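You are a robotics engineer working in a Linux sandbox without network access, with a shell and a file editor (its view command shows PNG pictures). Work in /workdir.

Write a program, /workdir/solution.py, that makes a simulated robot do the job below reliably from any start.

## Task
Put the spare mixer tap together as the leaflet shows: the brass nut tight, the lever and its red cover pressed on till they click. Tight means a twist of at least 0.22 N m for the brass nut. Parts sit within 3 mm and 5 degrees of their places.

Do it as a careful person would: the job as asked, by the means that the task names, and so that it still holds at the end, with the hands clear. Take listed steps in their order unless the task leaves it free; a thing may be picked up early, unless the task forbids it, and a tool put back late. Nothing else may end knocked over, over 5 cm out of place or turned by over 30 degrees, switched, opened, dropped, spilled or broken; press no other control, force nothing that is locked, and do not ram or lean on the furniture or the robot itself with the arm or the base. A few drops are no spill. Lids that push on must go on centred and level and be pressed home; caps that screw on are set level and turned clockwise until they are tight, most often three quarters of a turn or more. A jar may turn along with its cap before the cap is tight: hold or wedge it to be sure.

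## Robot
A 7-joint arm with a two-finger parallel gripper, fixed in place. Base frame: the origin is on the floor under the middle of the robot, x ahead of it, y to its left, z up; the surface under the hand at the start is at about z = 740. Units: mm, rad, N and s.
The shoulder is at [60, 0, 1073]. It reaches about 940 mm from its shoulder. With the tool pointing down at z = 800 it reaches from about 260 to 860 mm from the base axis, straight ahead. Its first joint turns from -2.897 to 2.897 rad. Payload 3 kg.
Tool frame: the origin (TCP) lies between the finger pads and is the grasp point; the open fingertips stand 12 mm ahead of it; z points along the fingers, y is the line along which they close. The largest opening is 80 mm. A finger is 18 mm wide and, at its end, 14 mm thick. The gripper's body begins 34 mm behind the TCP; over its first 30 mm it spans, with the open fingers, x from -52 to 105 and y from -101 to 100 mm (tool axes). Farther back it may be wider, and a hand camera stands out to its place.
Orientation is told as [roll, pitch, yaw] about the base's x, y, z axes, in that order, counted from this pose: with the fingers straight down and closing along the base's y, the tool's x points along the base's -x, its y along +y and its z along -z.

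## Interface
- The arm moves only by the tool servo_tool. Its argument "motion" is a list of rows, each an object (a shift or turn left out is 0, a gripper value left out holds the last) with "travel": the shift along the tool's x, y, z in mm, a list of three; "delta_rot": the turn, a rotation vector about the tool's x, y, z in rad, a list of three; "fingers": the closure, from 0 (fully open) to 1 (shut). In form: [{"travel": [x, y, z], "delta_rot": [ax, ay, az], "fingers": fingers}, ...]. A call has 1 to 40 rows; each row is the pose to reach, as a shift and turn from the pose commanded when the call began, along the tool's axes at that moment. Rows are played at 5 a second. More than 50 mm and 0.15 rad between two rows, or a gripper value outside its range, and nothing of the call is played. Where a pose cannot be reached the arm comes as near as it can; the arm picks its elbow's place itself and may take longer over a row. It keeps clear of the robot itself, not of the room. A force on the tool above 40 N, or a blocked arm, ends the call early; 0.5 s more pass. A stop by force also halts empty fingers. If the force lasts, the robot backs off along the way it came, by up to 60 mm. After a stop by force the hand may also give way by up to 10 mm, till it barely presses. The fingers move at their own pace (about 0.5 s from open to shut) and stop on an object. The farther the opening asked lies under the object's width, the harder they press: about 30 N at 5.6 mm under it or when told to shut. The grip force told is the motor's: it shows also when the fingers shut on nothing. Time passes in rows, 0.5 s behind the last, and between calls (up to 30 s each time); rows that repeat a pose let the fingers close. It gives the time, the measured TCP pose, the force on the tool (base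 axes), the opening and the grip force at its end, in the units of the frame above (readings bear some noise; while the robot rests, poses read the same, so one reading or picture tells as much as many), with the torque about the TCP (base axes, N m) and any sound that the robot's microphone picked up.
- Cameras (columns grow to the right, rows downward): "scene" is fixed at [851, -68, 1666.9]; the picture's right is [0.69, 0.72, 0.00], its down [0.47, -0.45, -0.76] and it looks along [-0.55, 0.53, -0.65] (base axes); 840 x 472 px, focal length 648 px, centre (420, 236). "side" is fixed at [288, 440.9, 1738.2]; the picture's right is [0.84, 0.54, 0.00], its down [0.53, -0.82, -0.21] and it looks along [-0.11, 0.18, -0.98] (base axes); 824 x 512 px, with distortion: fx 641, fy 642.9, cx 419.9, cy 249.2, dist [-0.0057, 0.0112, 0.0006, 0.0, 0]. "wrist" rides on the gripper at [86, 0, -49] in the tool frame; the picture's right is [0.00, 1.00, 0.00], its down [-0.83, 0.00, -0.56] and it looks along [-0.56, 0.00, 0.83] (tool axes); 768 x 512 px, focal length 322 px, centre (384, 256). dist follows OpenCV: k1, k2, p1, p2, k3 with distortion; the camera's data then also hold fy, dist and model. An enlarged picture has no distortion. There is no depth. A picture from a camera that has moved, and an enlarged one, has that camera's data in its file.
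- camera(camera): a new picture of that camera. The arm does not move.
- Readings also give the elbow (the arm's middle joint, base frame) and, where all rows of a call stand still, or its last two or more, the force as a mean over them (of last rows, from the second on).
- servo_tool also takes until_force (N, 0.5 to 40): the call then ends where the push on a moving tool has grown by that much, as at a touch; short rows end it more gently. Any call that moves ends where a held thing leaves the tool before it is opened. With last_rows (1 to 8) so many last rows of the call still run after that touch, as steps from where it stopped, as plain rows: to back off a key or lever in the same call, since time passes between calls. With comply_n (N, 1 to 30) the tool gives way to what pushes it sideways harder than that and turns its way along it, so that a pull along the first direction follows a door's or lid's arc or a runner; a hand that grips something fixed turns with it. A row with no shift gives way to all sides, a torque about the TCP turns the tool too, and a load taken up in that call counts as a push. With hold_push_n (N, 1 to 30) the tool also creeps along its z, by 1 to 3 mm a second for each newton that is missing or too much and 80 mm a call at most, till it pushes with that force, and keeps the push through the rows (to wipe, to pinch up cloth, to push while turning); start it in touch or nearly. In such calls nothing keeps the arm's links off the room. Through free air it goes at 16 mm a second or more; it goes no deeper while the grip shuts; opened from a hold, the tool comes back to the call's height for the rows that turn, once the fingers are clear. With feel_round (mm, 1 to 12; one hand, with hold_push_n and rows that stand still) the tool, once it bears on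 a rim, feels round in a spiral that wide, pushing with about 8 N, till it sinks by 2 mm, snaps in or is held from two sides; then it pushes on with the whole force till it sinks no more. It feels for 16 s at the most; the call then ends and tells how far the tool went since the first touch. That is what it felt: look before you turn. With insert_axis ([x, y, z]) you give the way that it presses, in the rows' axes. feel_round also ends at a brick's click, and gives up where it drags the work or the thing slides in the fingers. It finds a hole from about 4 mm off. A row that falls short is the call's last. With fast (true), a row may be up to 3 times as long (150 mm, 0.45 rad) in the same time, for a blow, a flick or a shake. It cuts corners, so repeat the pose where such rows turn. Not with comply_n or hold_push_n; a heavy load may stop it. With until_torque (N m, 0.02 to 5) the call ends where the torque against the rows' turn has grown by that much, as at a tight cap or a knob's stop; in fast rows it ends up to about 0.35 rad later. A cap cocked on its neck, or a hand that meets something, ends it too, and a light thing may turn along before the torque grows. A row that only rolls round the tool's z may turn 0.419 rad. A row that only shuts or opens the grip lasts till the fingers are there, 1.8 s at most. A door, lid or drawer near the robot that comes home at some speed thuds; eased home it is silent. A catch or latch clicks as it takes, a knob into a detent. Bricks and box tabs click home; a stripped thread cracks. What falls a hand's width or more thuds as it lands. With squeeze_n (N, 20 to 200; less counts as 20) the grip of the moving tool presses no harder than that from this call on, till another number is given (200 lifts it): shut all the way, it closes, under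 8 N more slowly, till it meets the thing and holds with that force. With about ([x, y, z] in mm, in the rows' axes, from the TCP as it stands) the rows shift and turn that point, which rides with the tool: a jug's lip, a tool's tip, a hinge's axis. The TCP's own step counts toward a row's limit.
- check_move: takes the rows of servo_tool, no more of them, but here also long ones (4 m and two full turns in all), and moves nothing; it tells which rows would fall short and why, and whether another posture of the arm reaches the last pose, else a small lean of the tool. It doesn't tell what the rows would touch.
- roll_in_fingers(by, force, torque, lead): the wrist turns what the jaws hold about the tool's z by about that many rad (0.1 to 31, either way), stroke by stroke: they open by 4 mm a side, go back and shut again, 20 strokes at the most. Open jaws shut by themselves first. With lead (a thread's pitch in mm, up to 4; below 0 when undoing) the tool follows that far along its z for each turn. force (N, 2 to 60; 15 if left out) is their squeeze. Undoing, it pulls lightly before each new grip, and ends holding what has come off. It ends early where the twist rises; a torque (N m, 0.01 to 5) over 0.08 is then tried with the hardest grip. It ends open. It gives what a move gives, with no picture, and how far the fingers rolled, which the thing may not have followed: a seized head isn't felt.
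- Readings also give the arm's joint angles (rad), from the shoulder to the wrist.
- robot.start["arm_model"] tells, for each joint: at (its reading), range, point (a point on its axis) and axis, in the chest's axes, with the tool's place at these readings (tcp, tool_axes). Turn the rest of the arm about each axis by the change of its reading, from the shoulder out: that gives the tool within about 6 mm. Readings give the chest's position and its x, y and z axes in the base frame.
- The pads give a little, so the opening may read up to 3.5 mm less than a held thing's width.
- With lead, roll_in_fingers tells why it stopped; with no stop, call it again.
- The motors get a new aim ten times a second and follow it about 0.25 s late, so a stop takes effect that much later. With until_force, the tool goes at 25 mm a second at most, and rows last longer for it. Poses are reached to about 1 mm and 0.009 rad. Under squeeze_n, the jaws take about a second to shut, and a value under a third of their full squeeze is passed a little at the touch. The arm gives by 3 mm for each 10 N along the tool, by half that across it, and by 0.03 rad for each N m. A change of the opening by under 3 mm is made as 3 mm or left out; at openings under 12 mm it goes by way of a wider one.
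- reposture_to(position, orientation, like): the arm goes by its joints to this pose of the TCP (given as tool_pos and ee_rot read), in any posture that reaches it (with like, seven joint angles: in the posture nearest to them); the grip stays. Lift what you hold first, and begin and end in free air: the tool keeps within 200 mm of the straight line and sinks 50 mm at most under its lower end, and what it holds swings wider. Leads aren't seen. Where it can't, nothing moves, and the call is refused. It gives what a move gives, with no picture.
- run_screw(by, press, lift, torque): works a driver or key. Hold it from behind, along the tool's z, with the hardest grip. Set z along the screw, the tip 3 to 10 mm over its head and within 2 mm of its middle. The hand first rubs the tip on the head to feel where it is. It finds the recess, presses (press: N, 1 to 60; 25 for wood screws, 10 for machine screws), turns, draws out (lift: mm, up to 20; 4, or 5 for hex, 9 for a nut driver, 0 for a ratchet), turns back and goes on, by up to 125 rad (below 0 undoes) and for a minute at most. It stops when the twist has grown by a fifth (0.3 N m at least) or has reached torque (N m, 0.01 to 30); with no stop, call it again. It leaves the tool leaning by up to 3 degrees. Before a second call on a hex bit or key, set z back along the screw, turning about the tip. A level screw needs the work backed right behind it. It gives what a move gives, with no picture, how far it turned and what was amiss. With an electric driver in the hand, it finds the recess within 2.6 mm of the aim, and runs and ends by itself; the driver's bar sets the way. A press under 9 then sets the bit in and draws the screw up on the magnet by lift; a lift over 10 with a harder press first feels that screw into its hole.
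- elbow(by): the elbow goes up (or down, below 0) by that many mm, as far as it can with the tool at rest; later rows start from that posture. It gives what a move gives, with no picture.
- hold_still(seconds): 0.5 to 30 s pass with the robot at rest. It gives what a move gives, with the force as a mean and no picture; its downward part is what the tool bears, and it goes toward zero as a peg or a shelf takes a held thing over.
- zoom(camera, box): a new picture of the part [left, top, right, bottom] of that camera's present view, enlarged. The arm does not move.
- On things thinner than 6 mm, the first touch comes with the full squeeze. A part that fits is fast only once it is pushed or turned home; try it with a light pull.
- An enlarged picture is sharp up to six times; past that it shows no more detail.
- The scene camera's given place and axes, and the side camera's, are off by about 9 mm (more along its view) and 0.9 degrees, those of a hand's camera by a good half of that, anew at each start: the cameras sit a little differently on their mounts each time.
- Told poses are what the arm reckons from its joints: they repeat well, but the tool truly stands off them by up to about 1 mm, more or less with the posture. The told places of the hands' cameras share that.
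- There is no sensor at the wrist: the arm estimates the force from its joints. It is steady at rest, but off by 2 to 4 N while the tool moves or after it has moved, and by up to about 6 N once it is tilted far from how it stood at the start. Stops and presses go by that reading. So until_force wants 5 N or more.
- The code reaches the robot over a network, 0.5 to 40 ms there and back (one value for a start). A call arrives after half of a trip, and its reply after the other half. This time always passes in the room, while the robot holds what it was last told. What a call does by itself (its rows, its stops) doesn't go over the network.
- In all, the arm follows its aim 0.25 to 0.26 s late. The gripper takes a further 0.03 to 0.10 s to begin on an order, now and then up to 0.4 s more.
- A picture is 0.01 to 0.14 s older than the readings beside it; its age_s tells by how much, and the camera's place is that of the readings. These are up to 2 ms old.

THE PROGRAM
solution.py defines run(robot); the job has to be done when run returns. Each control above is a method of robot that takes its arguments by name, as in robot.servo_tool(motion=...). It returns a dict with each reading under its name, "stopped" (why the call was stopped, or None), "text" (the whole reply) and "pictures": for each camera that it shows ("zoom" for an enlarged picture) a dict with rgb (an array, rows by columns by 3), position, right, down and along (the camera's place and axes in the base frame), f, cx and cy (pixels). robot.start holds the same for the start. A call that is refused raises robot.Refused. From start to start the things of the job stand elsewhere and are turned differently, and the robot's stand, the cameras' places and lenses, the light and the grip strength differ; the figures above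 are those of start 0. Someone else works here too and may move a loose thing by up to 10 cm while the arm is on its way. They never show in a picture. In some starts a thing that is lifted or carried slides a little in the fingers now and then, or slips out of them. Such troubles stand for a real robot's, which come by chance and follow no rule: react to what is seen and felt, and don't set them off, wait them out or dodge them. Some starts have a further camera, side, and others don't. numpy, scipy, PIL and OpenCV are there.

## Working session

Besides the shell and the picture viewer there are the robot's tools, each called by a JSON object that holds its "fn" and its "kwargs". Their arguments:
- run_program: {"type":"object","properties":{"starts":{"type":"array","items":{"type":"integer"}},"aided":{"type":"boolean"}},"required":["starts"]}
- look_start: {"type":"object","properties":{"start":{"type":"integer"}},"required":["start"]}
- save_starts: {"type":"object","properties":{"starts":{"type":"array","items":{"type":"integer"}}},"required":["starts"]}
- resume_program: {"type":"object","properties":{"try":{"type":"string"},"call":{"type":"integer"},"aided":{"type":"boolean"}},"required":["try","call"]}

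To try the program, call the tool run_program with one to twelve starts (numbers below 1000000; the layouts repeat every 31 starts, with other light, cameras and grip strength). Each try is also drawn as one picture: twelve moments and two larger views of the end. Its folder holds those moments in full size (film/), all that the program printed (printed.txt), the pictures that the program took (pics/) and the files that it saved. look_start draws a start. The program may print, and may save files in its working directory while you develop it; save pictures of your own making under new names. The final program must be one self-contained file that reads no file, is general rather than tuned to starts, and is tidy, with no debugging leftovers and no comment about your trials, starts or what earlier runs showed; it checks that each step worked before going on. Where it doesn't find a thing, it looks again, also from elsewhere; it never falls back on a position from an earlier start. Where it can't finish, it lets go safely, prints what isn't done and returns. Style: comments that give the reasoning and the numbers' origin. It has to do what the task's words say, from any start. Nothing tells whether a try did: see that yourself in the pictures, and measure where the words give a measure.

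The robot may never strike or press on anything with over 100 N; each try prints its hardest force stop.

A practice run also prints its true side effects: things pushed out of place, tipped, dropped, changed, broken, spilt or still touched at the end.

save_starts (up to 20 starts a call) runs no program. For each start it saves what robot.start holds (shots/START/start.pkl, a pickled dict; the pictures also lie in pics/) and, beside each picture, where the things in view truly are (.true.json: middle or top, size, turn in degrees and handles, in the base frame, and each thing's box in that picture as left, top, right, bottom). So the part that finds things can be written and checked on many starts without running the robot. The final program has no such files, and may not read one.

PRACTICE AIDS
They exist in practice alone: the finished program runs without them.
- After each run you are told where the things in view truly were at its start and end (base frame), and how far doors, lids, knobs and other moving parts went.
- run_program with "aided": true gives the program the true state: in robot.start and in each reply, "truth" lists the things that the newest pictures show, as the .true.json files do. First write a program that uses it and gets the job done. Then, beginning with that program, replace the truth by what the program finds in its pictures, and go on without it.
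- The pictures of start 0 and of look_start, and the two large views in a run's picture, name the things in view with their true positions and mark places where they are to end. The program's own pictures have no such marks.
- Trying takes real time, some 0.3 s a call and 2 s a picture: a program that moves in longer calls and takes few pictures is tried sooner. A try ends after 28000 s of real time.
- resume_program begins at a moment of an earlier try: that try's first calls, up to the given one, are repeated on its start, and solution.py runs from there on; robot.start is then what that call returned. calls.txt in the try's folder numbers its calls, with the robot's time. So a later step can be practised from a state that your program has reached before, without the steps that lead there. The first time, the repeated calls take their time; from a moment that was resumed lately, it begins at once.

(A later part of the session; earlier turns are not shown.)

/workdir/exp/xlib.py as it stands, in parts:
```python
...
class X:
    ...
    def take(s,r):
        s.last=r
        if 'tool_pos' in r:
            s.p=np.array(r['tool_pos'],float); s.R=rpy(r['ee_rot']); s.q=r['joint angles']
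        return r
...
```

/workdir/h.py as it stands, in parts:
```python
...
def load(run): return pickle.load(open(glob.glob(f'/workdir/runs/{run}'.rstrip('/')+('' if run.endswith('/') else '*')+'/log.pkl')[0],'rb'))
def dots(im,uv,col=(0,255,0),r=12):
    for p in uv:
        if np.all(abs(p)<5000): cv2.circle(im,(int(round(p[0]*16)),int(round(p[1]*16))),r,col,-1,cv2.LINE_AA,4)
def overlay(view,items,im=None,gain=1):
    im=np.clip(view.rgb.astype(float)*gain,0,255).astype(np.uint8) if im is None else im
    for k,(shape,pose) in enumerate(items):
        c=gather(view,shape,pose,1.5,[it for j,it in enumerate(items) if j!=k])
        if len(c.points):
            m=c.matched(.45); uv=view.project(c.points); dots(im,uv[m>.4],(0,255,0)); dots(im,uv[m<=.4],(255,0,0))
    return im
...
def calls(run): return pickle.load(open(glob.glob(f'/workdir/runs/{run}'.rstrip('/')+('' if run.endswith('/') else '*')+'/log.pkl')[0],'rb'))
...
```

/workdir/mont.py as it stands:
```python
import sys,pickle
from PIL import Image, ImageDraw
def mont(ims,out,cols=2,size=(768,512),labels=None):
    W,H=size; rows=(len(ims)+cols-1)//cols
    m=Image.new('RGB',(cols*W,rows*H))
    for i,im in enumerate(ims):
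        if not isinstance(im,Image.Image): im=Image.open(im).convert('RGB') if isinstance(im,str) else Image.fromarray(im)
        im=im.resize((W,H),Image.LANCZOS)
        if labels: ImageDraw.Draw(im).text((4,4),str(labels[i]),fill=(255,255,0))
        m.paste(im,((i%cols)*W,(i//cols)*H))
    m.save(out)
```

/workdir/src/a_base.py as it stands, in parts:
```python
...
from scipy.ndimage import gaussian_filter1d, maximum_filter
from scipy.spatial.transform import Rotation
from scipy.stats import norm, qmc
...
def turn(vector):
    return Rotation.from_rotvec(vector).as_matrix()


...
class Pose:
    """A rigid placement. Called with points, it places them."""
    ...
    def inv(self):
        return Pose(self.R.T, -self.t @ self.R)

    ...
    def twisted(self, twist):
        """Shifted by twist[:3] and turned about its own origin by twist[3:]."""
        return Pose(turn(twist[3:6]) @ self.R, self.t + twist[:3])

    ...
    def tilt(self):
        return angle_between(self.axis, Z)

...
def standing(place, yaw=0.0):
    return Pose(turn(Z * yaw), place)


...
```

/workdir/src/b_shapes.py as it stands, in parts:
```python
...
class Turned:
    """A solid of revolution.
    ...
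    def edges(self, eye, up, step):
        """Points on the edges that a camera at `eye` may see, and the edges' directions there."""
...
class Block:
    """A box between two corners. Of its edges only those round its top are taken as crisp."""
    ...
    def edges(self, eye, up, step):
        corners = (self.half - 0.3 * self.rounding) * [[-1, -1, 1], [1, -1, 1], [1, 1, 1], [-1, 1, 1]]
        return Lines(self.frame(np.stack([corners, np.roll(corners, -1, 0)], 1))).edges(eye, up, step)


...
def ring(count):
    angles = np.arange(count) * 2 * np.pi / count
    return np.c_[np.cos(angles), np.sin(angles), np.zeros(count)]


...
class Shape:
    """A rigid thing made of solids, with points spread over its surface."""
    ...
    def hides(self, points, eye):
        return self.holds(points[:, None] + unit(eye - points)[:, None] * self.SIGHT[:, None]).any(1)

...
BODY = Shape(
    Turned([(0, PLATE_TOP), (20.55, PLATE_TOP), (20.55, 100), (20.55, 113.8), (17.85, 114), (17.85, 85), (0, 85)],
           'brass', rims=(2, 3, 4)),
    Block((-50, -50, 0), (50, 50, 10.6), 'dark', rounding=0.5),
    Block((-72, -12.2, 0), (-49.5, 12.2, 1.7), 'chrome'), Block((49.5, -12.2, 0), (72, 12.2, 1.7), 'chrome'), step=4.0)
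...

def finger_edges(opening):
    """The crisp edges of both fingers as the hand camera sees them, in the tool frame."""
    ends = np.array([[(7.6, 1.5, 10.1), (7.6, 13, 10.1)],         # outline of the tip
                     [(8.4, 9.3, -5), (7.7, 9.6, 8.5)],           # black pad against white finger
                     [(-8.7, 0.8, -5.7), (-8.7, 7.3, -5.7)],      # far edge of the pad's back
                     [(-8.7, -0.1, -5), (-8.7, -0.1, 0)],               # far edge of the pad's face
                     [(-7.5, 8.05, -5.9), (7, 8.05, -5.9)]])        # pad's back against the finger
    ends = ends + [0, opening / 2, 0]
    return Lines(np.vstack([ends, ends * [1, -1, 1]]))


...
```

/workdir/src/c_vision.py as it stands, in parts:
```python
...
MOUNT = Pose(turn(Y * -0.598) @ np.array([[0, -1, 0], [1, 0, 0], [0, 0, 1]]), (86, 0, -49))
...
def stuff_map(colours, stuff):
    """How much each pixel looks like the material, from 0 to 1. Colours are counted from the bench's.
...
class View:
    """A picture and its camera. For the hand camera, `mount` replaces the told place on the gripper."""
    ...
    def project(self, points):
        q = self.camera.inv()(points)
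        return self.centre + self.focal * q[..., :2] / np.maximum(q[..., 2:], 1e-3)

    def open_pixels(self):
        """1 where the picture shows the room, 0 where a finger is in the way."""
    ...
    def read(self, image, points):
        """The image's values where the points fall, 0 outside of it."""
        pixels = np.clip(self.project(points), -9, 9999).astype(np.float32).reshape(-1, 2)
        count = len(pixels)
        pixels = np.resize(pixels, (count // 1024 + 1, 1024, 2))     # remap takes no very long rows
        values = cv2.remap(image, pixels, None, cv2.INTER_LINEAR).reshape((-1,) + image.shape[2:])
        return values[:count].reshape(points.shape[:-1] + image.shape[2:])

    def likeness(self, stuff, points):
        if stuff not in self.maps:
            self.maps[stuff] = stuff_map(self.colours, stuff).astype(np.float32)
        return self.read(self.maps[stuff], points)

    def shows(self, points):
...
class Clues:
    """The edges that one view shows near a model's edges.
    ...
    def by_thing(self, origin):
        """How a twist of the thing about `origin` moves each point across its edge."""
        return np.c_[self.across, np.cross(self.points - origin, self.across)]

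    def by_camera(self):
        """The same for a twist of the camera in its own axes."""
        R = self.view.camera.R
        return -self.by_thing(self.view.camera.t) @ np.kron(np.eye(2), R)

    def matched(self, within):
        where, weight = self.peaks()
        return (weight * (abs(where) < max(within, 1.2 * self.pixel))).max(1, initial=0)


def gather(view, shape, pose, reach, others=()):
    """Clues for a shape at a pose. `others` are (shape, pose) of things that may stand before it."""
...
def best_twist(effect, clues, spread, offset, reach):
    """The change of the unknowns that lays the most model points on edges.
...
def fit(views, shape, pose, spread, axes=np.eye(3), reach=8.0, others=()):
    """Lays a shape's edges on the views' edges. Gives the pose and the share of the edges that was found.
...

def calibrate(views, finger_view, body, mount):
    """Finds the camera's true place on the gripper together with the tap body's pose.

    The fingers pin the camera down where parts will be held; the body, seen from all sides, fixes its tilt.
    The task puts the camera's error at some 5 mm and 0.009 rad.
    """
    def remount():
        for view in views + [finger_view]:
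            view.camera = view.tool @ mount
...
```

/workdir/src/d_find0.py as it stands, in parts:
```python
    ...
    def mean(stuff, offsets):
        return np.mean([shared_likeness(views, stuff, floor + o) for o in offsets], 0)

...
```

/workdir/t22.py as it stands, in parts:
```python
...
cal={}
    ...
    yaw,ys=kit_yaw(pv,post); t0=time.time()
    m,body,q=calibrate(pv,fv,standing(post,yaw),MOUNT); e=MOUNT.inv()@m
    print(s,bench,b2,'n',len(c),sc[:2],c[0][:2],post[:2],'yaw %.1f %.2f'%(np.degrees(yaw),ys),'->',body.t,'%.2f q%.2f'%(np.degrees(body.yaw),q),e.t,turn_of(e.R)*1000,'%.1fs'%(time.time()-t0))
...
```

View /tmp/m.png

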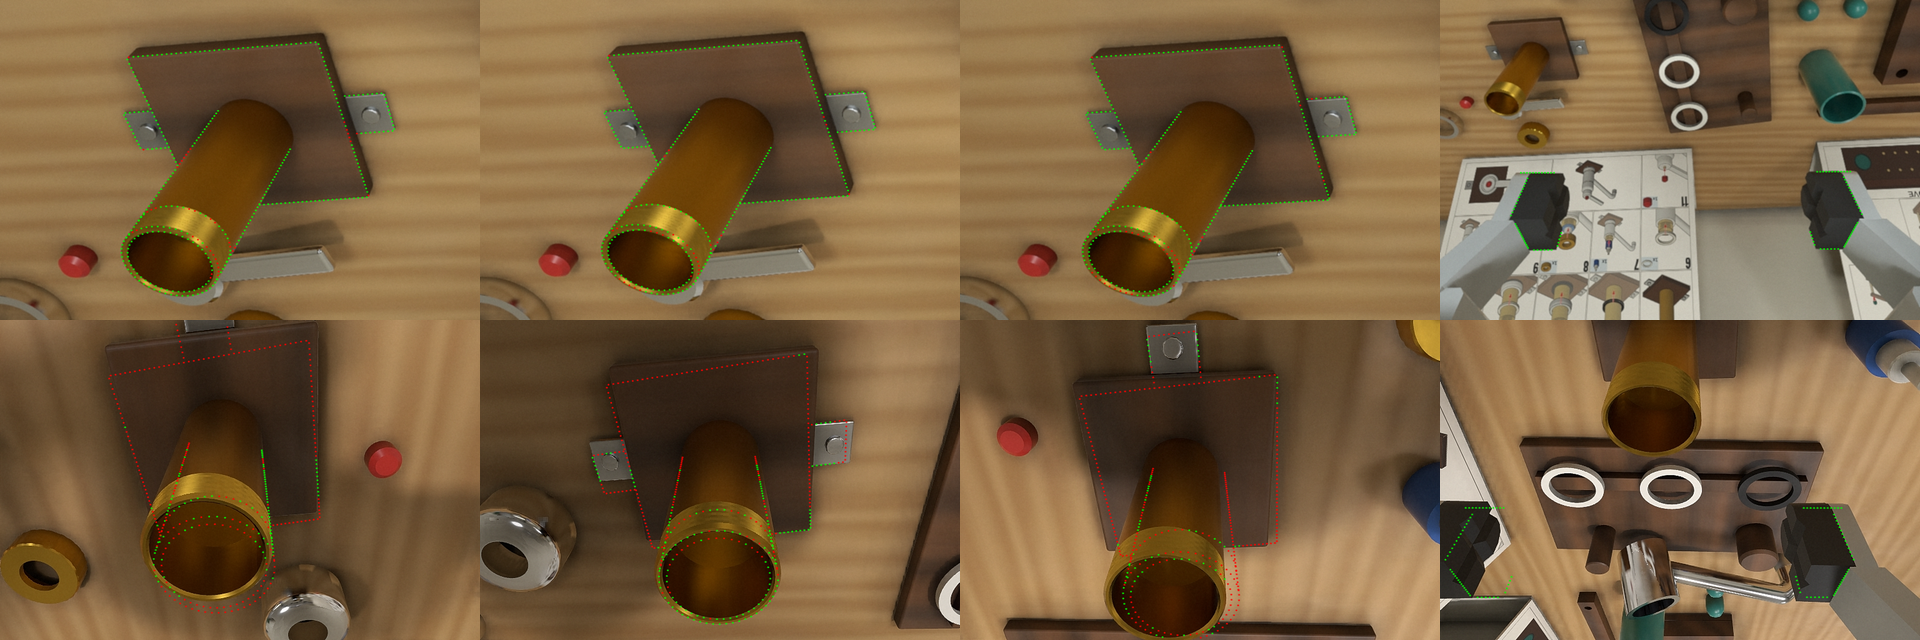

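```bash
cd /workdir && python - <<'E'
exec(open('h.py').read())
C=calls('009_start5/')
for n,(name,k,r) in enumerate(C[:8]):
    if name in('servo_tool','start'): print(n,len(k.get('motion',[])),r['text'],'\n')
for s in (2,6,7,11,14):
    C=calls(f'009_start{s}/'); print(s,[ (r['joint angles']) for name,k,r in C if name=='servo_tool'][:1], C[0][2]['joint angles'])
E
```

```text
0 0 clock: 0.0
tool_pos: [-192.1, 362.8, 1139.4]
ee_rot: [0.0, 0.0, 0.0]
wrist_force: [0.0, 0.0, 0.0]
wrist_torque: [0.0, 0.0, 0.0]
gripper_width: 80.1
gripper_force: 0.0
joint angles: [1.066, -0.654, 0.906, 2.25, 0.511, 1.365, 1.744]
elbow: [-69.9, -101.9, 1354.9]
chest position: [0.1, -0.2, 1073.0]
chest axes: [[1.0, 0.0, 0.0], [0.0, 1.0, 0.0], [0.0, 0.0, 1.0]] 

1 17 clock: 4.4
tool_pos: [-87.4, 540.7, 1093.6]
ee_rot: [0.0, 0.0, 1.349]
wrist_force: [0.8, 0.7, -0.6]
wrist_torque: [0.2, 0.09, 0.08]
gripper_width: 80.1
gripper_force: 0.0
joint angles: [-0.051, -1.213, 1.271, 1.887, 1.133, 1.728, -0.232]
elbow: [-222.8, 93.1, 1206.9]
out of reach, approached as far as the arm can: row 12 (row 12: the arm would meet the robot's body; short by 10.0 mm and 0.07 rad)
joints allow a turn about the tool's z of: [2.094, 0.0]
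chest position: [0.1, -0.2, 1073.0]
chest axes: [[1.0, -0.0001, 0.0], [0.0001, 1.0, 0.0], [0.0, 0.0, 1.0]] 

3 7 clock: 5.7
tool_pos: [-9.4, 473.9, 1086.0]
ee_rot: [-0.002, 0.0, 1.525]
wrist_force: [1.6, -0.6, 2.0]
wrist_torque: [0.3, 0.24, -0.13]
gripper_width: 80.1
gripper_force: 0.0
joint angles: [-0.094, -1.536, 1.075, 2.149, 1.251, 1.958, -0.7]
elbow: [-246.0, 102.1, 1123.1]
out of reach, approached as far as the arm can: row 4 (row 4: the arm would meet the robot's body; short by 29.0 mm and 0.052 rad)
joints allow a turn about the tool's z of: [0.524, 0.0]
chest position: [0.1, -0.2, 1073.0]
chest axes: [[1.0, 0.0, 0.0], [0.0, 1.0, 0.0], [0.0, 0.0, 1.0]] 

5 8 clock: 6.7
tool_pos: [6.4, 469.3, 1084.8]
ee_rot: [-0.002, 0.002, 1.497]
wrist_force: [0.1, 1.9, 0.8]
wrist_torque: [-0.11, 0.06, -0.09]
gripper_width: 80.1
gripper_force: 0.0
joint angles: [-0.126, -1.566, 1.061, 2.168, 1.26, 1.983, -0.717]
elbow: [-243.9, 111.1, 1114.9]
out of reach, approached as far as the arm can: row 2 (row 2: the arm would meet the robot's body; short by 38.0 mm and 0.052 rad)
joints allow a turn about the tool's z of: [0.0, 0.0]
chest position: [0.1, -0.2, 1073.0]
chest axes: [[1.0, 0.0, 0.0], [0.0, 1.0, 0.0], [0.0, 0.0, 1.0]] 

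7 10 clock: 7.4
tool_pos: [7.4, 469.8, 1084.7]
ee_rot: [-0.002, 0.002, 1.497]
wrist_force: [1.1, 0.1, 1.7]
wrist_torque: [-0.03, 0.09, -0.17]
gripper_width: 80.1
gripper_force: 0.0
joint angles: [-0.129, -1.564, 1.061, 2.168, 1.258, 1.981, -0.719]
elbow: [-244.1, 112.2, 1114.8]
out of reach, approached as far as the arm can: row 1 (row 1: the arm would meet the robot's body; short by 15.0 mm and 0.017 rad)
joints allow a turn about the tool's z of: [0.0, 0.0]
chest position: [0.1, -0.2, 1073.0]
chest axes: [[1.0, 0.0, 0.0], [0.0, 1.0, 0.0], [0.0, 0.0, 1.0]] 

2 [[1.417, 0.188, 0.499, 1.833, -0.101, 1.141, 0.07]] [1.005, -0.03, 0.0, 2.196, 0.0, 0.977, 1.005]
6 [[1.398, 0.185, 0.417, 1.824, -0.084, 1.152, 0.061]] [1.094, -0.077, 0.033, 2.053, 0.002, 1.164, 1.126]
7 [[1.134, 0.173, 0.281, 1.833, -0.051, 1.14, 0.035]] [0.888, -0.162, 0.007, 2.225, 0.002, 1.082, 0.895]
11 [[1.08, 0.171, 0.103, 1.826, -0.023, 1.148, 0.01]] [1.089, -0.068, 0.024, 2.162, 0.002, 1.047, 1.114]
14 [[0.469, 0.168, 0.019, 1.831, -0.003, 1.143, 0.003]] [0.426, -0.707, 0.024, 2.695, 0.017, 1.154, 0.438]
```

```bash
cd /workdir && cat > t24.py <<'E'
exec(open('h.py').read())
D=pickle.load(open('data.pkl','rb')); cal=pickle.load(open('cal.pkl','rb'))
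ims=[]
for s in (0,6,7,8,10,11,12,13,14):
    d=D[s]; R,t,p,y,b=cal[s]; m=Pose(R,t) if s not in(5,11) else MOUNT
    t=[t for t in d['truth'] if 'spout' in t['name']][0]; c=np.array(t['centre'])
    vs=[View(pic,b,m) for pic in d['survey']]
    def margin(v):
        u=v.project(c); return min(u[0],768-u[0],u[1]*1.3,(512-u[1])*1.3)
    for v in sorted(vs,key=margin)[::-1][:1]:
        u=v.project(c); x0=int(np.clip(u[0]-180,0,768-360)); y0=int(np.clip(u[1]-135,0,512-270))
        ims.append(v.rgb[y0:y0+270,x0:x0+360])
mont(ims,'/tmp/m.png',cols=3,size=(480,360),labels=(0,6,7,8,10,11,12,13,14))
E
python t24.py
```

```text
(no output)
```

View /tmp/m.png

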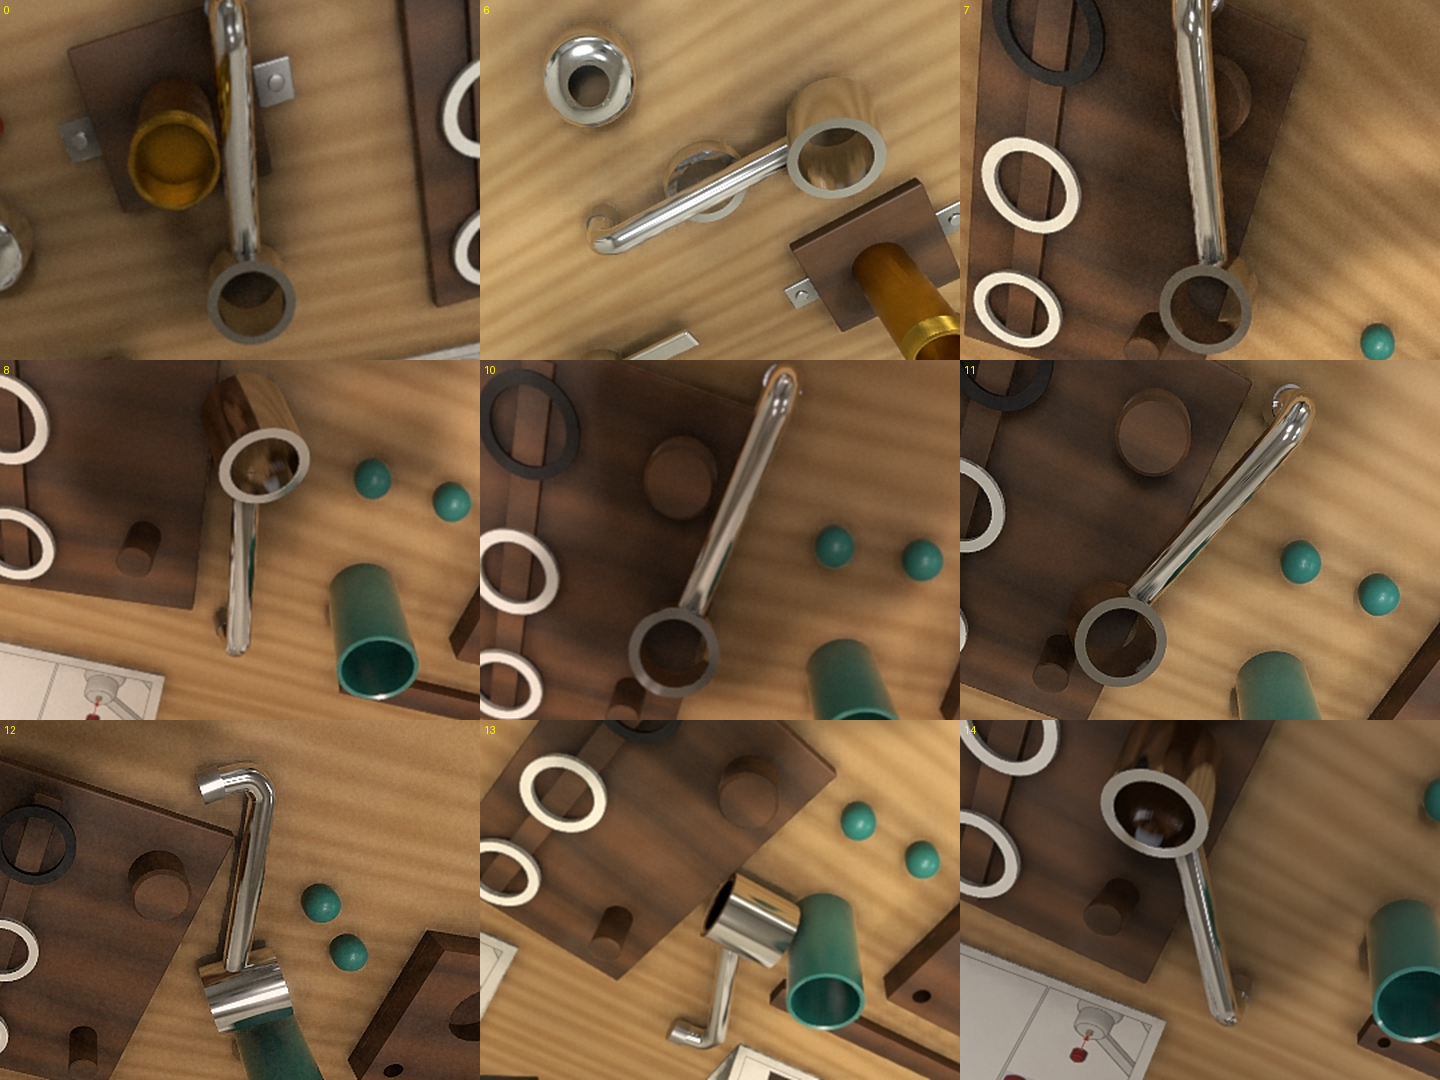

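```bash
cd /workdir && ls runs/009_start2 && python - <<'E'
s=open('src/c_vision.py').read()
a=s.index("def calibrate(")
s=s[:a].rstrip()+'''


def calibrate(views, finger_view, body):
    """Finds the camera's true place on the gripper together with the tap body's pose.

    The fingers pin the camera down where parts will be held; the body, seen from all sides, fixes its tilt.
    The task puts the camera's error at some 5 mm (more along its view) and 0.009 rad.
    """
    points, along = finger_edges(finger_view.opening).edges(None, None, 0.4)
    points, along = finger_view.tool(points), along @ finger_view.tool.R.T
    spread = np.array([4, 4, 7, 0.008, 0.008, 0.008, 10, 10, 1.5, 0.1])

    def refine(offset, reaches, with_body):
        for reach in reaches:
            mount, pose = MOUNT @ Pose(turn(offset[3:6]), offset[:3]), body.twisted(np.r_[offset[6:9], 0, 0, offset[9]])
            for view in views + [finger_view]:
                view.camera = view.tool @ mount
            clues = [Clues(finger_view, points, along, reach)] + [gather(v, BODY, pose, reach) for v in with_body]
            effect = [np.c_[c.by_camera(), c.by_thing(pose.t)[:, [0, 1, 2, 5]] * (k > 0)] for k, c in enumerate(clues)]
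            offset = offset + best_twist(np.vstack(effect), clues, spread, offset, reach)
        found = [c.matched(0.5).mean() for c in clues]
        return min(found[0], np.mean(found)), offset, mount, pose

    starts = [np.r_[shift, np.zeros(7)] for shift in itertools.product((-4, 4), (-4, 4), (-9, 0, 9))]
    offset = max((refine(s, (8, 5, 3, 1.5, 1.2), []) for s in starts), key=lambda r: r[0])[1]
    refine(offset, [1.2], [])
    body = fit(views, BODY, body, [8, 8, 1, 0, 0, 0.1], reach=14)[0]
    quality, _, mount, body = refine(offset, (3, 3, 2, 1.5, 1.2, 1.2, 1.2), views)
    return mount, body, quality
'''
open('src/c_vision.py','w').write(s)
E
sed -i 's/standing(post,yaw),MOUNT)/standing(post,yaw))/' t22.py; python t22.py | sed 's/.*->//'
```

```text
calls.txt
film
film.png
log.pkl
pics
printed.txt
solution.py
 [230.97 618.29 739.53] 0.10 q0.78 [-1.91  0.31  5.9 ] [2.3  1.76 8.78] 2.3s
 [180.54 618.64 739.89] -0.06 q0.77 [ 5.12  1.59 -6.41] [ 7.72 -4.41 -9.79] 1.9s
 [179.1  667.84 739.96] -0.09 q0.84 [-1.14  2.89  4.82] [ 3.67  6.32 -3.05] 1.9s
 [ 618.69 -129.84  740.2 ] -90.26 q0.82 [-5.34 -0.63 -2.22] [0.92 4.2  2.55] 1.9s
 [667.23  20.41 739.52] -89.94 q0.78 [-0.86 -0.33  2.26] [ 9.67 -4.43  2.57] 1.9s
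 [228.88 619.91 737.43] 0.16 q0.84 [ -1.61  -5.35 -12.27] [-2.13 -0.23  3.96] 1.9s
 [230.64 618.96 740.55] -0.15 q0.80 [ 0.52 -0.69 -1.94] [ 1.51  1.83 -2.02] 2.0s
 [456.24 486.98 739.84] -45.05 q0.82 [ -2.67   3.29 -10.36] [3.94 0.39 1.99] 2.0s
 [178.84 668.98 740.33] 0.15 q0.78 [-2.44 -0.24 -9.61] [5.65 2.05 5.53] 1.9s
 [231.22 619.43 739.38] 0.48 q0.76 [-0.48  0.46 12.83] [3.57 0.16 1.21] 1.9s
 [280.42 666.69 740.13] -0.07 q0.78 [-5.03  2.34 -7.36] [ 1.83 -1.55  1.77] 1.9s
 [523.75 405.72 742.57] -44.73 q0.33 [ 6.45 -7.08  0.56] [ 2.75 -5.26 -6.95] 1.8s
 [180.21 618.52 740.56] 0.04 q0.86 [-1.23  4.23  5.57] [1.68 1.7  1.  ] 1.8s
 [458.05 485.76 740.05] -44.96 q0.80 [1.08 0.47 1.91] [ 9.16 -3.7  -6.73] 1.9s
 [618.52 -29.81 739.64] -90.05 q0.78 [-3.4  -2.44  0.57] [13.14 -7.28 -0.95] 1.9s
 [563.63 379.4  740.11] -44.90 q0.83 [-0.69  0.65  3.02] [ 0.25 -1.39  3.44] 1.9s
```

```bash
cd /workdir && cat > t23.py <<'E'
exec(open('h.py').read())
D=pickle.load(open('data.pkl','rb')); cal=pickle.load(open('cal.pkl','rb'))
ims=[]
d=D[11]; R,t,p,y,b=cal[11]
for m in (Pose(R,t),MOUNT@Pose(t=(6,-4,14))):
    v=View(d['fingers'],b,m); im=v.rgb.copy(); pts,_=finger_edges(80).edges(None,None,1); dots(im,v.project(v.tool(pts))); ims.append(im)
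print(im.shape, d['fingers']['f'],d['fingers']['cx'],d['fingers']['cy'])
mont(ims,'/tmp/m.png',cols=1,size=(im.shape[1]*3//2,im.shape[0]*3//2))
E
python t23.py
```

```text
(512, 768, 3) 528.3 384.0 91.9
```

View /tmp/m.png

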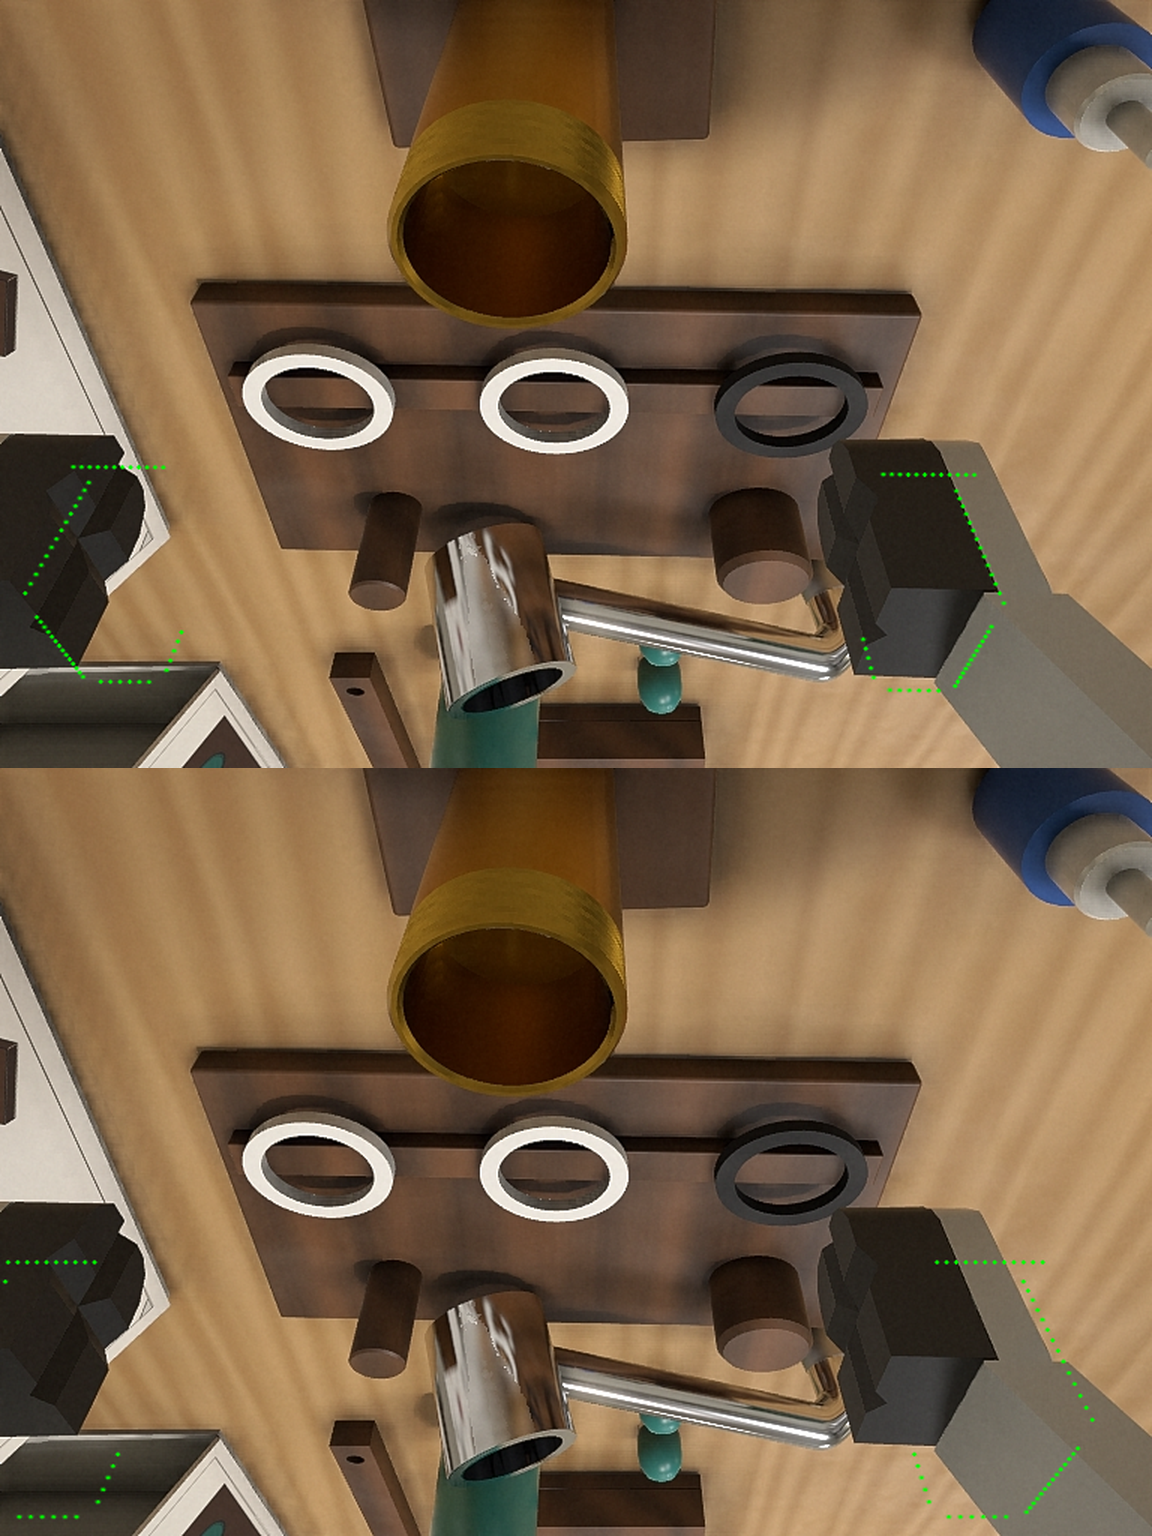

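```bash
cd /workdir && python - <<'E'
s=open('src/c_vision.py').read()
s=s.replace("spread = np.array([4, 4, 7, 0.008,","spread = np.array([6, 6, 9, 0.008,")
s=s.replace("itertools.product((-4, 4), (-4, 4), (-9, 0, 9))","itertools.product((-11, -4, 4, 11), (-11, -4, 4, 11), (-11, 0, 11))")
open('src/c_vision.py','w').write(s)
E
python t22.py | sed 's/.*->//' | sed -n '1,2p;10,13p'
cat > src/f_find.py <<'E'


# ----------------------------------------------------------------------------------------- finding things

class Chart:
    """The views laid over a grid round the tap, layer by layer. A thing's colour gathers where it truly is."""
    STEP = 3.0
    CORNER, CELLS = np.array([-660.0, -450.0, 0.0]), (420, 290, 42)     # in the tap's axes

    def __init__(self, views, tap):
        self.views, self.frame = views, tap @ Pose(t=self.CORNER)
        self.stacks = {}

    def laid(self, view, image, layer):
        """An image of the view as it falls on one layer of the grid."""
        grid = view.camera.inv() @ self.frame
        lens = np.array([[view.focal, 0, view.centre[0]], [0, view.focal, view.centre[1]], [0, 0, 1]])
        cell_to_pixel = lens @ np.c_[grid.R[:, 1] * self.STEP, grid.R[:, 0] * self.STEP, grid(Z * layer * self.STEP)]
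        return cv2.warpPerspective(image, cell_to_pixel, self.CELLS[1::-1], flags=cv2.INTER_LINEAR | cv2.WARP_INVERSE_MAP)

    def stack(self, stuff):
        """For each cell, the likeness to a material as a mean over the views that show the cell."""
        if stuff not in self.stacks:
            images = [np.dstack([v.likeness_map(stuff), np.ones_like(v.open_pixels())]) * v.open_pixels()[..., None]
                      for v in self.views]
            sums = np.stack([sum(self.laid(v, i, k) for v, i in zip(self.views, images)) for k in range(self.CELLS[2])], 2)
            self.stacks[stuff] = sums[..., 0] / np.maximum(sums[..., 1], min(len(self.views), 1.3))
        return self.stacks[stuff]

    def places(self, cells):
        return self.frame(np.asarray(cells) * self.STEP)

    def candidates(self, shape, rests, yaws, allowed, count=3):
        """The poses at which the shape's colours fit best, as (score, pose). `allowed` masks the bench's cells."""
        found = []
        for rest in rests:
            points, stuffs, weights = marks(shape, rest)
            lead = np.argmin(np.linalg.norm(points - np.median(points[weights > 0], 0), axis=1) + 99 * (weights < 0))
            layer = round(points[lead, 2] / self.STEP)
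            seeds = np.argwhere((self.stack(stuffs[lead])[:, :, layer] > 0.3) & allowed)
            seeds = np.c_[seeds, np.full(len(seeds), layer)]
            for yaw in yaws if len(seeds) else []:
                steps = np.rint((points - points[lead]) @ turn(Z * yaw).T / self.STEP).astype(int)
                score = np.zeros(len(seeds))
                for stuff in set(stuffs):
                    stack, mine = self.stack(stuff), stuffs == stuff
                    strides = np.array([self.CELLS[1] * self.CELLS[2], self.CELLS[2], 1])
                    score += stack.take((seeds @ strides)[:, None] + steps[mine] @ strides, mode='clip') @ weights[mine]
                for _ in range(count):
                    best = np.argmax(score)
                    spot = standing(seeds[best] * self.STEP * [1, 1, 0], yaw) @ Pose(t=-points[lead] * [1, 1, 0])
                    found.append((score[best], self.frame @ spot @ rest))
                    score[np.linalg.norm(seeds - seeds[best], axis=1) * self.STEP < 25] = -1
        kept = []
        for score, pose in sorted(found, key=lambda f: -f[0]):
            if len(kept) < count and score > 0.15 and all(apart(shape, pose, k, len(yaws) > 1) > 14 for _, k in kept):
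                kept.append((score, pose))
        return kept


def apart(shape, one, other, turnable=True):
    """How far two poses of a shape lie apart, in mm."""
    points = shape.points[::50] if turnable else shape.middle[None]
    return float(np.linalg.norm(one(points) - other(points), axis=1).mean())


def marks(shape, rest, count=40):
    """Points where the shape at rest shows its colour from above (weight over 0), and points beside it."""
    points = rest(shape.points)
    top = np.flatnonzero((shape.normals @ rest.R[2] > 0.7) & ~shape.hides(shape.points, rest.inv()(Z * 5000)))
    top = top[np.linspace(0, len(top) - 1, count).astype(int)]
    beside = (points[top][:, None] + ring(8) * 9).reshape(-1, 3)
    clear = np.flatnonzero(cKDTree(points[:, :2]).query(beside[:, :2])[0] > 6)
    clear = clear[np.linspace(0, len(clear) - 1, count).astype(int)]
    stuffs = shape.stuff[np.r_[top, top[clear // 8]]]
    return np.vstack([points[top], beside[clear]]), stuffs, np.r_[np.ones(count), -np.ones(count)] / count


def resting(shape, R, height=0.0):
    """The shape turned by R with its lowest point at a height over the origin."""
    return Pose(R, Z * (height - (shape.points @ R[2]).min()))
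E
python - <<'E'
s=open('/workdir/src/a_base.py').read()
s=s.replace("from scipy.spatial.transform import Rotation","from scipy.spatial import cKDTree\nfrom scipy.spatial.transform import Rotation")
open('/workdir/src/a_base.py','w').write(s)
s=open('/workdir/src/c_vision.py').read()
s=s.replace('''    def likeness(self, stuff, points):
        if stuff not in self.maps:
            self.maps[stuff] = stuff_map(self.colours, stuff).astype(np.float32)
        return self.read(self.maps[stuff], points)
''','''    def likeness_map(self, stuff):
        if stuff not in self.maps:
            self.maps[stuff] = stuff_map(self.colours, stuff).astype(np.float32)
        return self.maps[stuff]

    def likeness(self, stuff, points):
        return self.read(self.likeness_map(stuff), points)
''')
open('/workdir/src/c_vision.py','w').write(s)
E
cat >> h.py <<'E'
def dataset():
    D=pickle.load(open('/workdir/data.pkl','rb')); cal=pickle.load(open('/workdir/cal.pkl','rb'))
    for s,d in D.items():
        R,t,p,y,b=cal[s]; d['mount']=Pose(R,t); d['tap']=standing(p,y); d['bench']=b
        d['views']=[View(pic,b,d['mount']) for pic in d['survey']]; d['pviews']=[View(pic,b,d['mount']) for pic in d['post']]
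    del D[5]
    return D
E
cat > t25.py <<'E'
exec(open('h.py').read())
D=dataset(); ims=[]
for s in (13,6):
    d=D[s]; t0=time.time(); ch=Chart(d['views'],d['tap'])
    f=lambda a:np.clip(a.T[::-1]*255,0,255).astype(np.uint8)
    ims.append(np.dstack([f(ch.stack('white')[:,:,0]),f(ch.stack('dark')[:,:,4]),f(ch.stack('teal')[:,:,6])])); print(time.time()-t0)
    ims.append(np.dstack([f(ch.stack('chrome')[:,:,8]),f(ch.stack('chrome')[:,:,18]),f(ch.stack('bench')[:,:,0])]))
mont(ims,'/tmp/m.png',cols=2,size=(840,580))
E
python t25.py
```

```text
 [230.97 618.28 739.52] 0.10 q0.78 [-1.94  0.31  5.9 ] [2.32 1.96 8.64] 4.9s
 [180.54 618.64 739.89] -0.09 q0.77 [ 5.18  1.59 -6.41] [ 7.76 -4.73 -9.44] 4.5s
 [231.22 619.43 739.38] 0.48 q0.76 [-0.48  0.47 12.83] [3.59 0.21 1.17] 4.6s
 [280.43 666.69 740.12] -0.04 q0.78 [-5.11  2.34 -7.36] [ 1.83 -1.07  1.24] 4.7s
 [527.59 415.61 740.32] -44.88 q0.69 [11.72 -0.47  7.83] [ 3.58 -6.87 -4.52] 4.7s
 [180.21 618.52 740.57] 0.05 q0.86 [-1.25  4.24  5.58] [1.73 1.81 0.9 ] 4.6s
1.3067500591278076
1.1426539421081543
```

View /tmp/m.png

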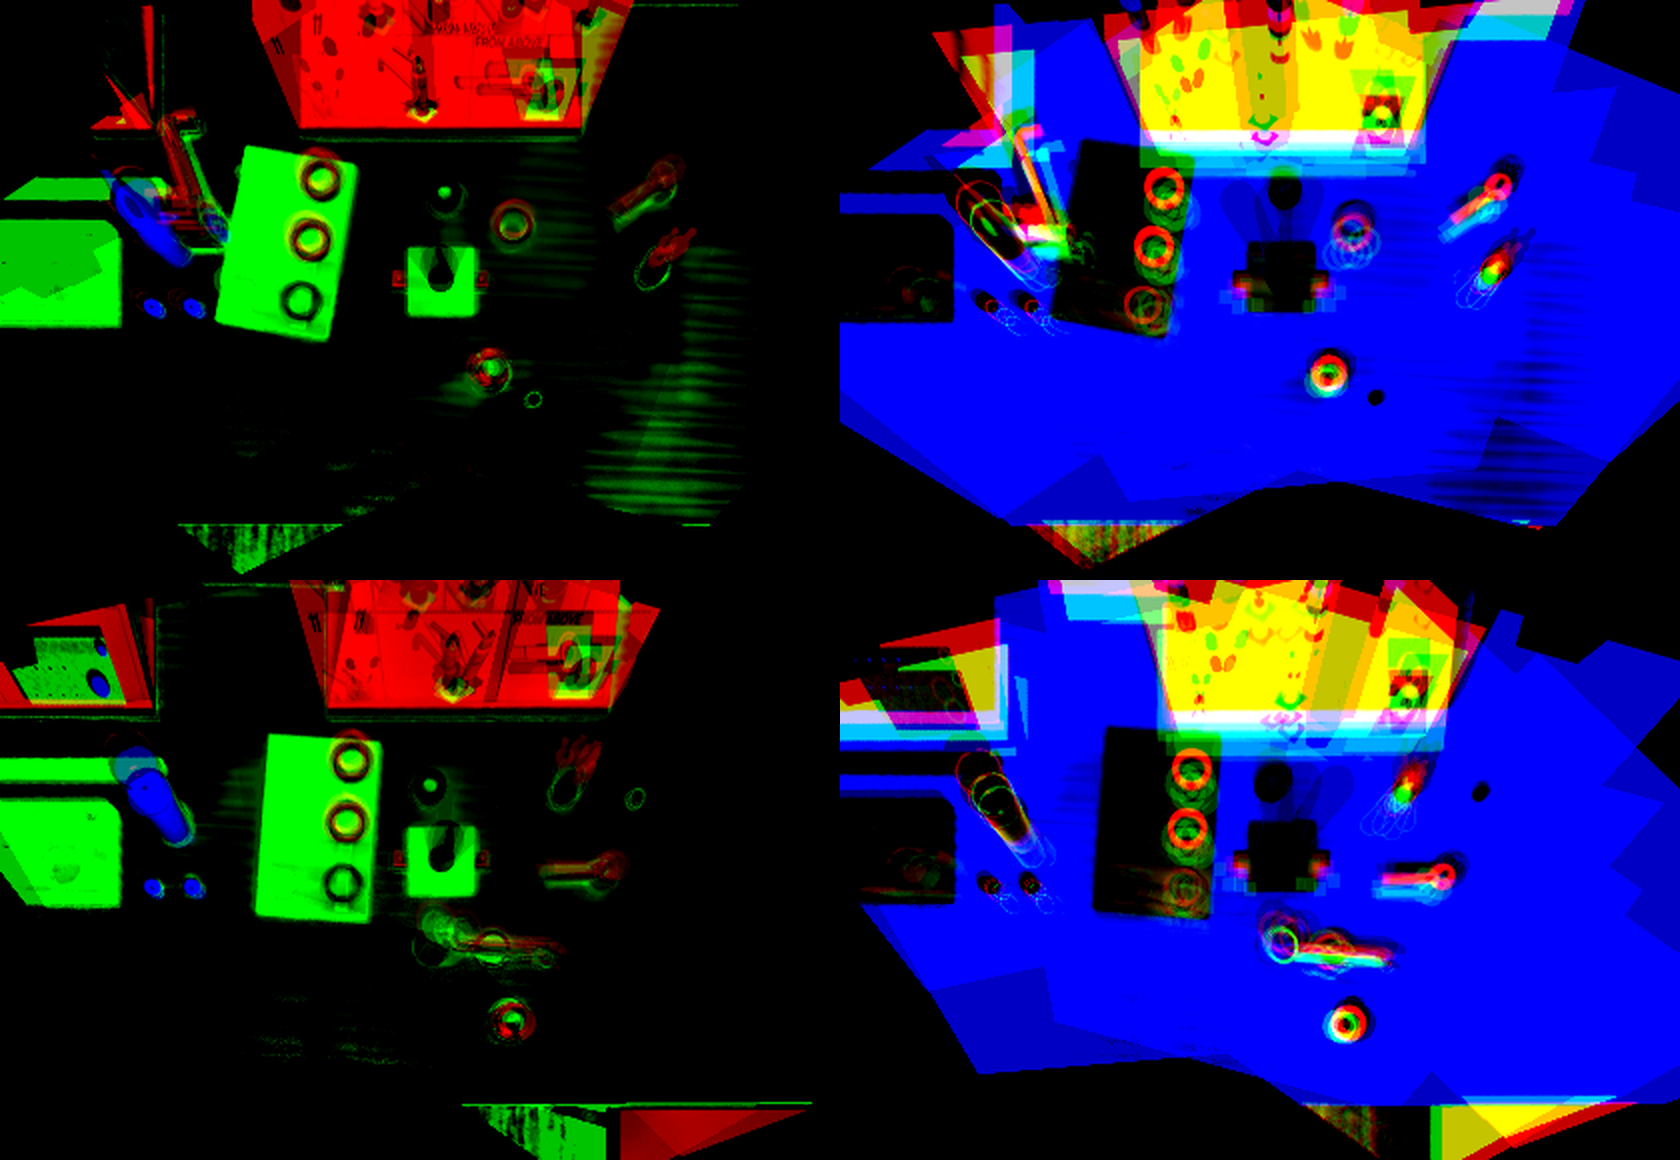

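```bash
cd /workdir && python - <<'E'
s=open('/workdir/src/b_shapes.py').read()
s=s.replace('''

def finger_edges''','''
# What else stands on the bench. The rings start on the board's rail, the spout at times on its two pegs.
BOARD_TOP, RAIL_TOP = 12.0, 20.0
BOARD = Shape(Block((-85, -135, 0), (85, 135, BOARD_TOP), 'dark'), Block((37, -120, BOARD_TOP), (53, 120, RAIL_TOP), 'dark'),
              Turned([(0, 12), (19, 12), (19, 52), (0, 52)], 'dark', rims=(2,), at=(-45, -90, 0)),
              Turned([(0, 12), (9, 12), (9, 52), (0, 52)], 'dark', rims=(2,), at=(-45, 74, 0)), step=5.0)
POT = Shape(Turned([(0, 0), (27.5, 0), (27.5, 95), (25, 95), (25, 4), (0, 4)], 'teal', rims=(1, 2, 3)), step=5.0)
KNOB = Shape(Turned([(0, 0), (7, 2), (12, 9), (12, 16), (7, 23), (0, 25)], 'teal'), step=4.0)


def finger_edges''')
open('/workdir/src/b_shapes.py','w').write(s)
E
cat > t26.py <<'E'
exec(open('h.py').read())
D=dataset(); ims=[]
for s in (1,8,12,14):
    d=D[s]; t0=time.time(); ch=Chart(d['views'],d['tap']); al=np.ones(ch.CELLS[:2],bool); items=[]
    for nm,sh,yaws,n in (('board',BOARD,np.arange(-.5,.5,.05),1),('pot',POT,[0],2),('knob',KNOB,[0],4)):
        for sc,p in ch.candidates(sh,[Pose()],yaws,al,n):
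            p2,q=fit(d['views'],sh,p,[5,5,0,0,0,.05*(nm=='board')],reach=9) if nm!='knob' else (p,0)
            T=[t for t in d['truth'] if nm in t['name']]; t=min(T,key=lambda t:np.linalg.norm(t['centre'][:2]-p2.t[:2]))
            print(s,nm,'%.2f'%sc,p.t-t['centre'],p2.t-t['centre'],'%.1f %.1f q%.2f'%(np.degrees(p2.yaw),t['yaw'],q))
            if nm!='knob' and sc>.3: items.append((sh,p2))
    print(time.time()-t0); ims.append(overlay(d['views'][0],items))
mont(ims[:2],'/tmp/m.png',cols=2,size=(900,600))
E
python t26.py
```

```text
1 board 0.75 [  4.35  -6.04 -26.11] [  0.76  -0.69 -26.11] 4.9 5.0 q0.57
1 pot 0.69 [-36.54  53.51 -47.11] [-32.12  45.9  -47.11] -0.1 0.0 q0.26
1 pot 0.54 [-57.52  68.54 -47.11] [-48.15  64.09 -47.11] -0.1 0.0 q0.20Traceback (most recent call last):
  File "/workdir/t26.py", line 6, in <module>
    for sc,p in ch.candidates(sh,[Pose()],yaws,al,n):
                ~~~~~~~~~~~~~^^^^^^^^^^^^^^^^^^^^^^^
  File "/workdir/src/f_find.py", line 37, in candidates
    points, stuffs, weights = marks(shape, rest)
                              ~~~~~^^^^^^^^^^^^^
  File "/workdir/src/f_find.py", line 74, in marks
    clear = clear[np.linspace(0, len(clear) - 1, count).astype(int)]
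            ~~~~~^^^^^^^^^^^^^^^^^^^^^^^^^^^^^^^^^^^^^^^^^^^^^^^^^^^
IndexError: index 0 is out of bounds for axis 0 with size 0
```

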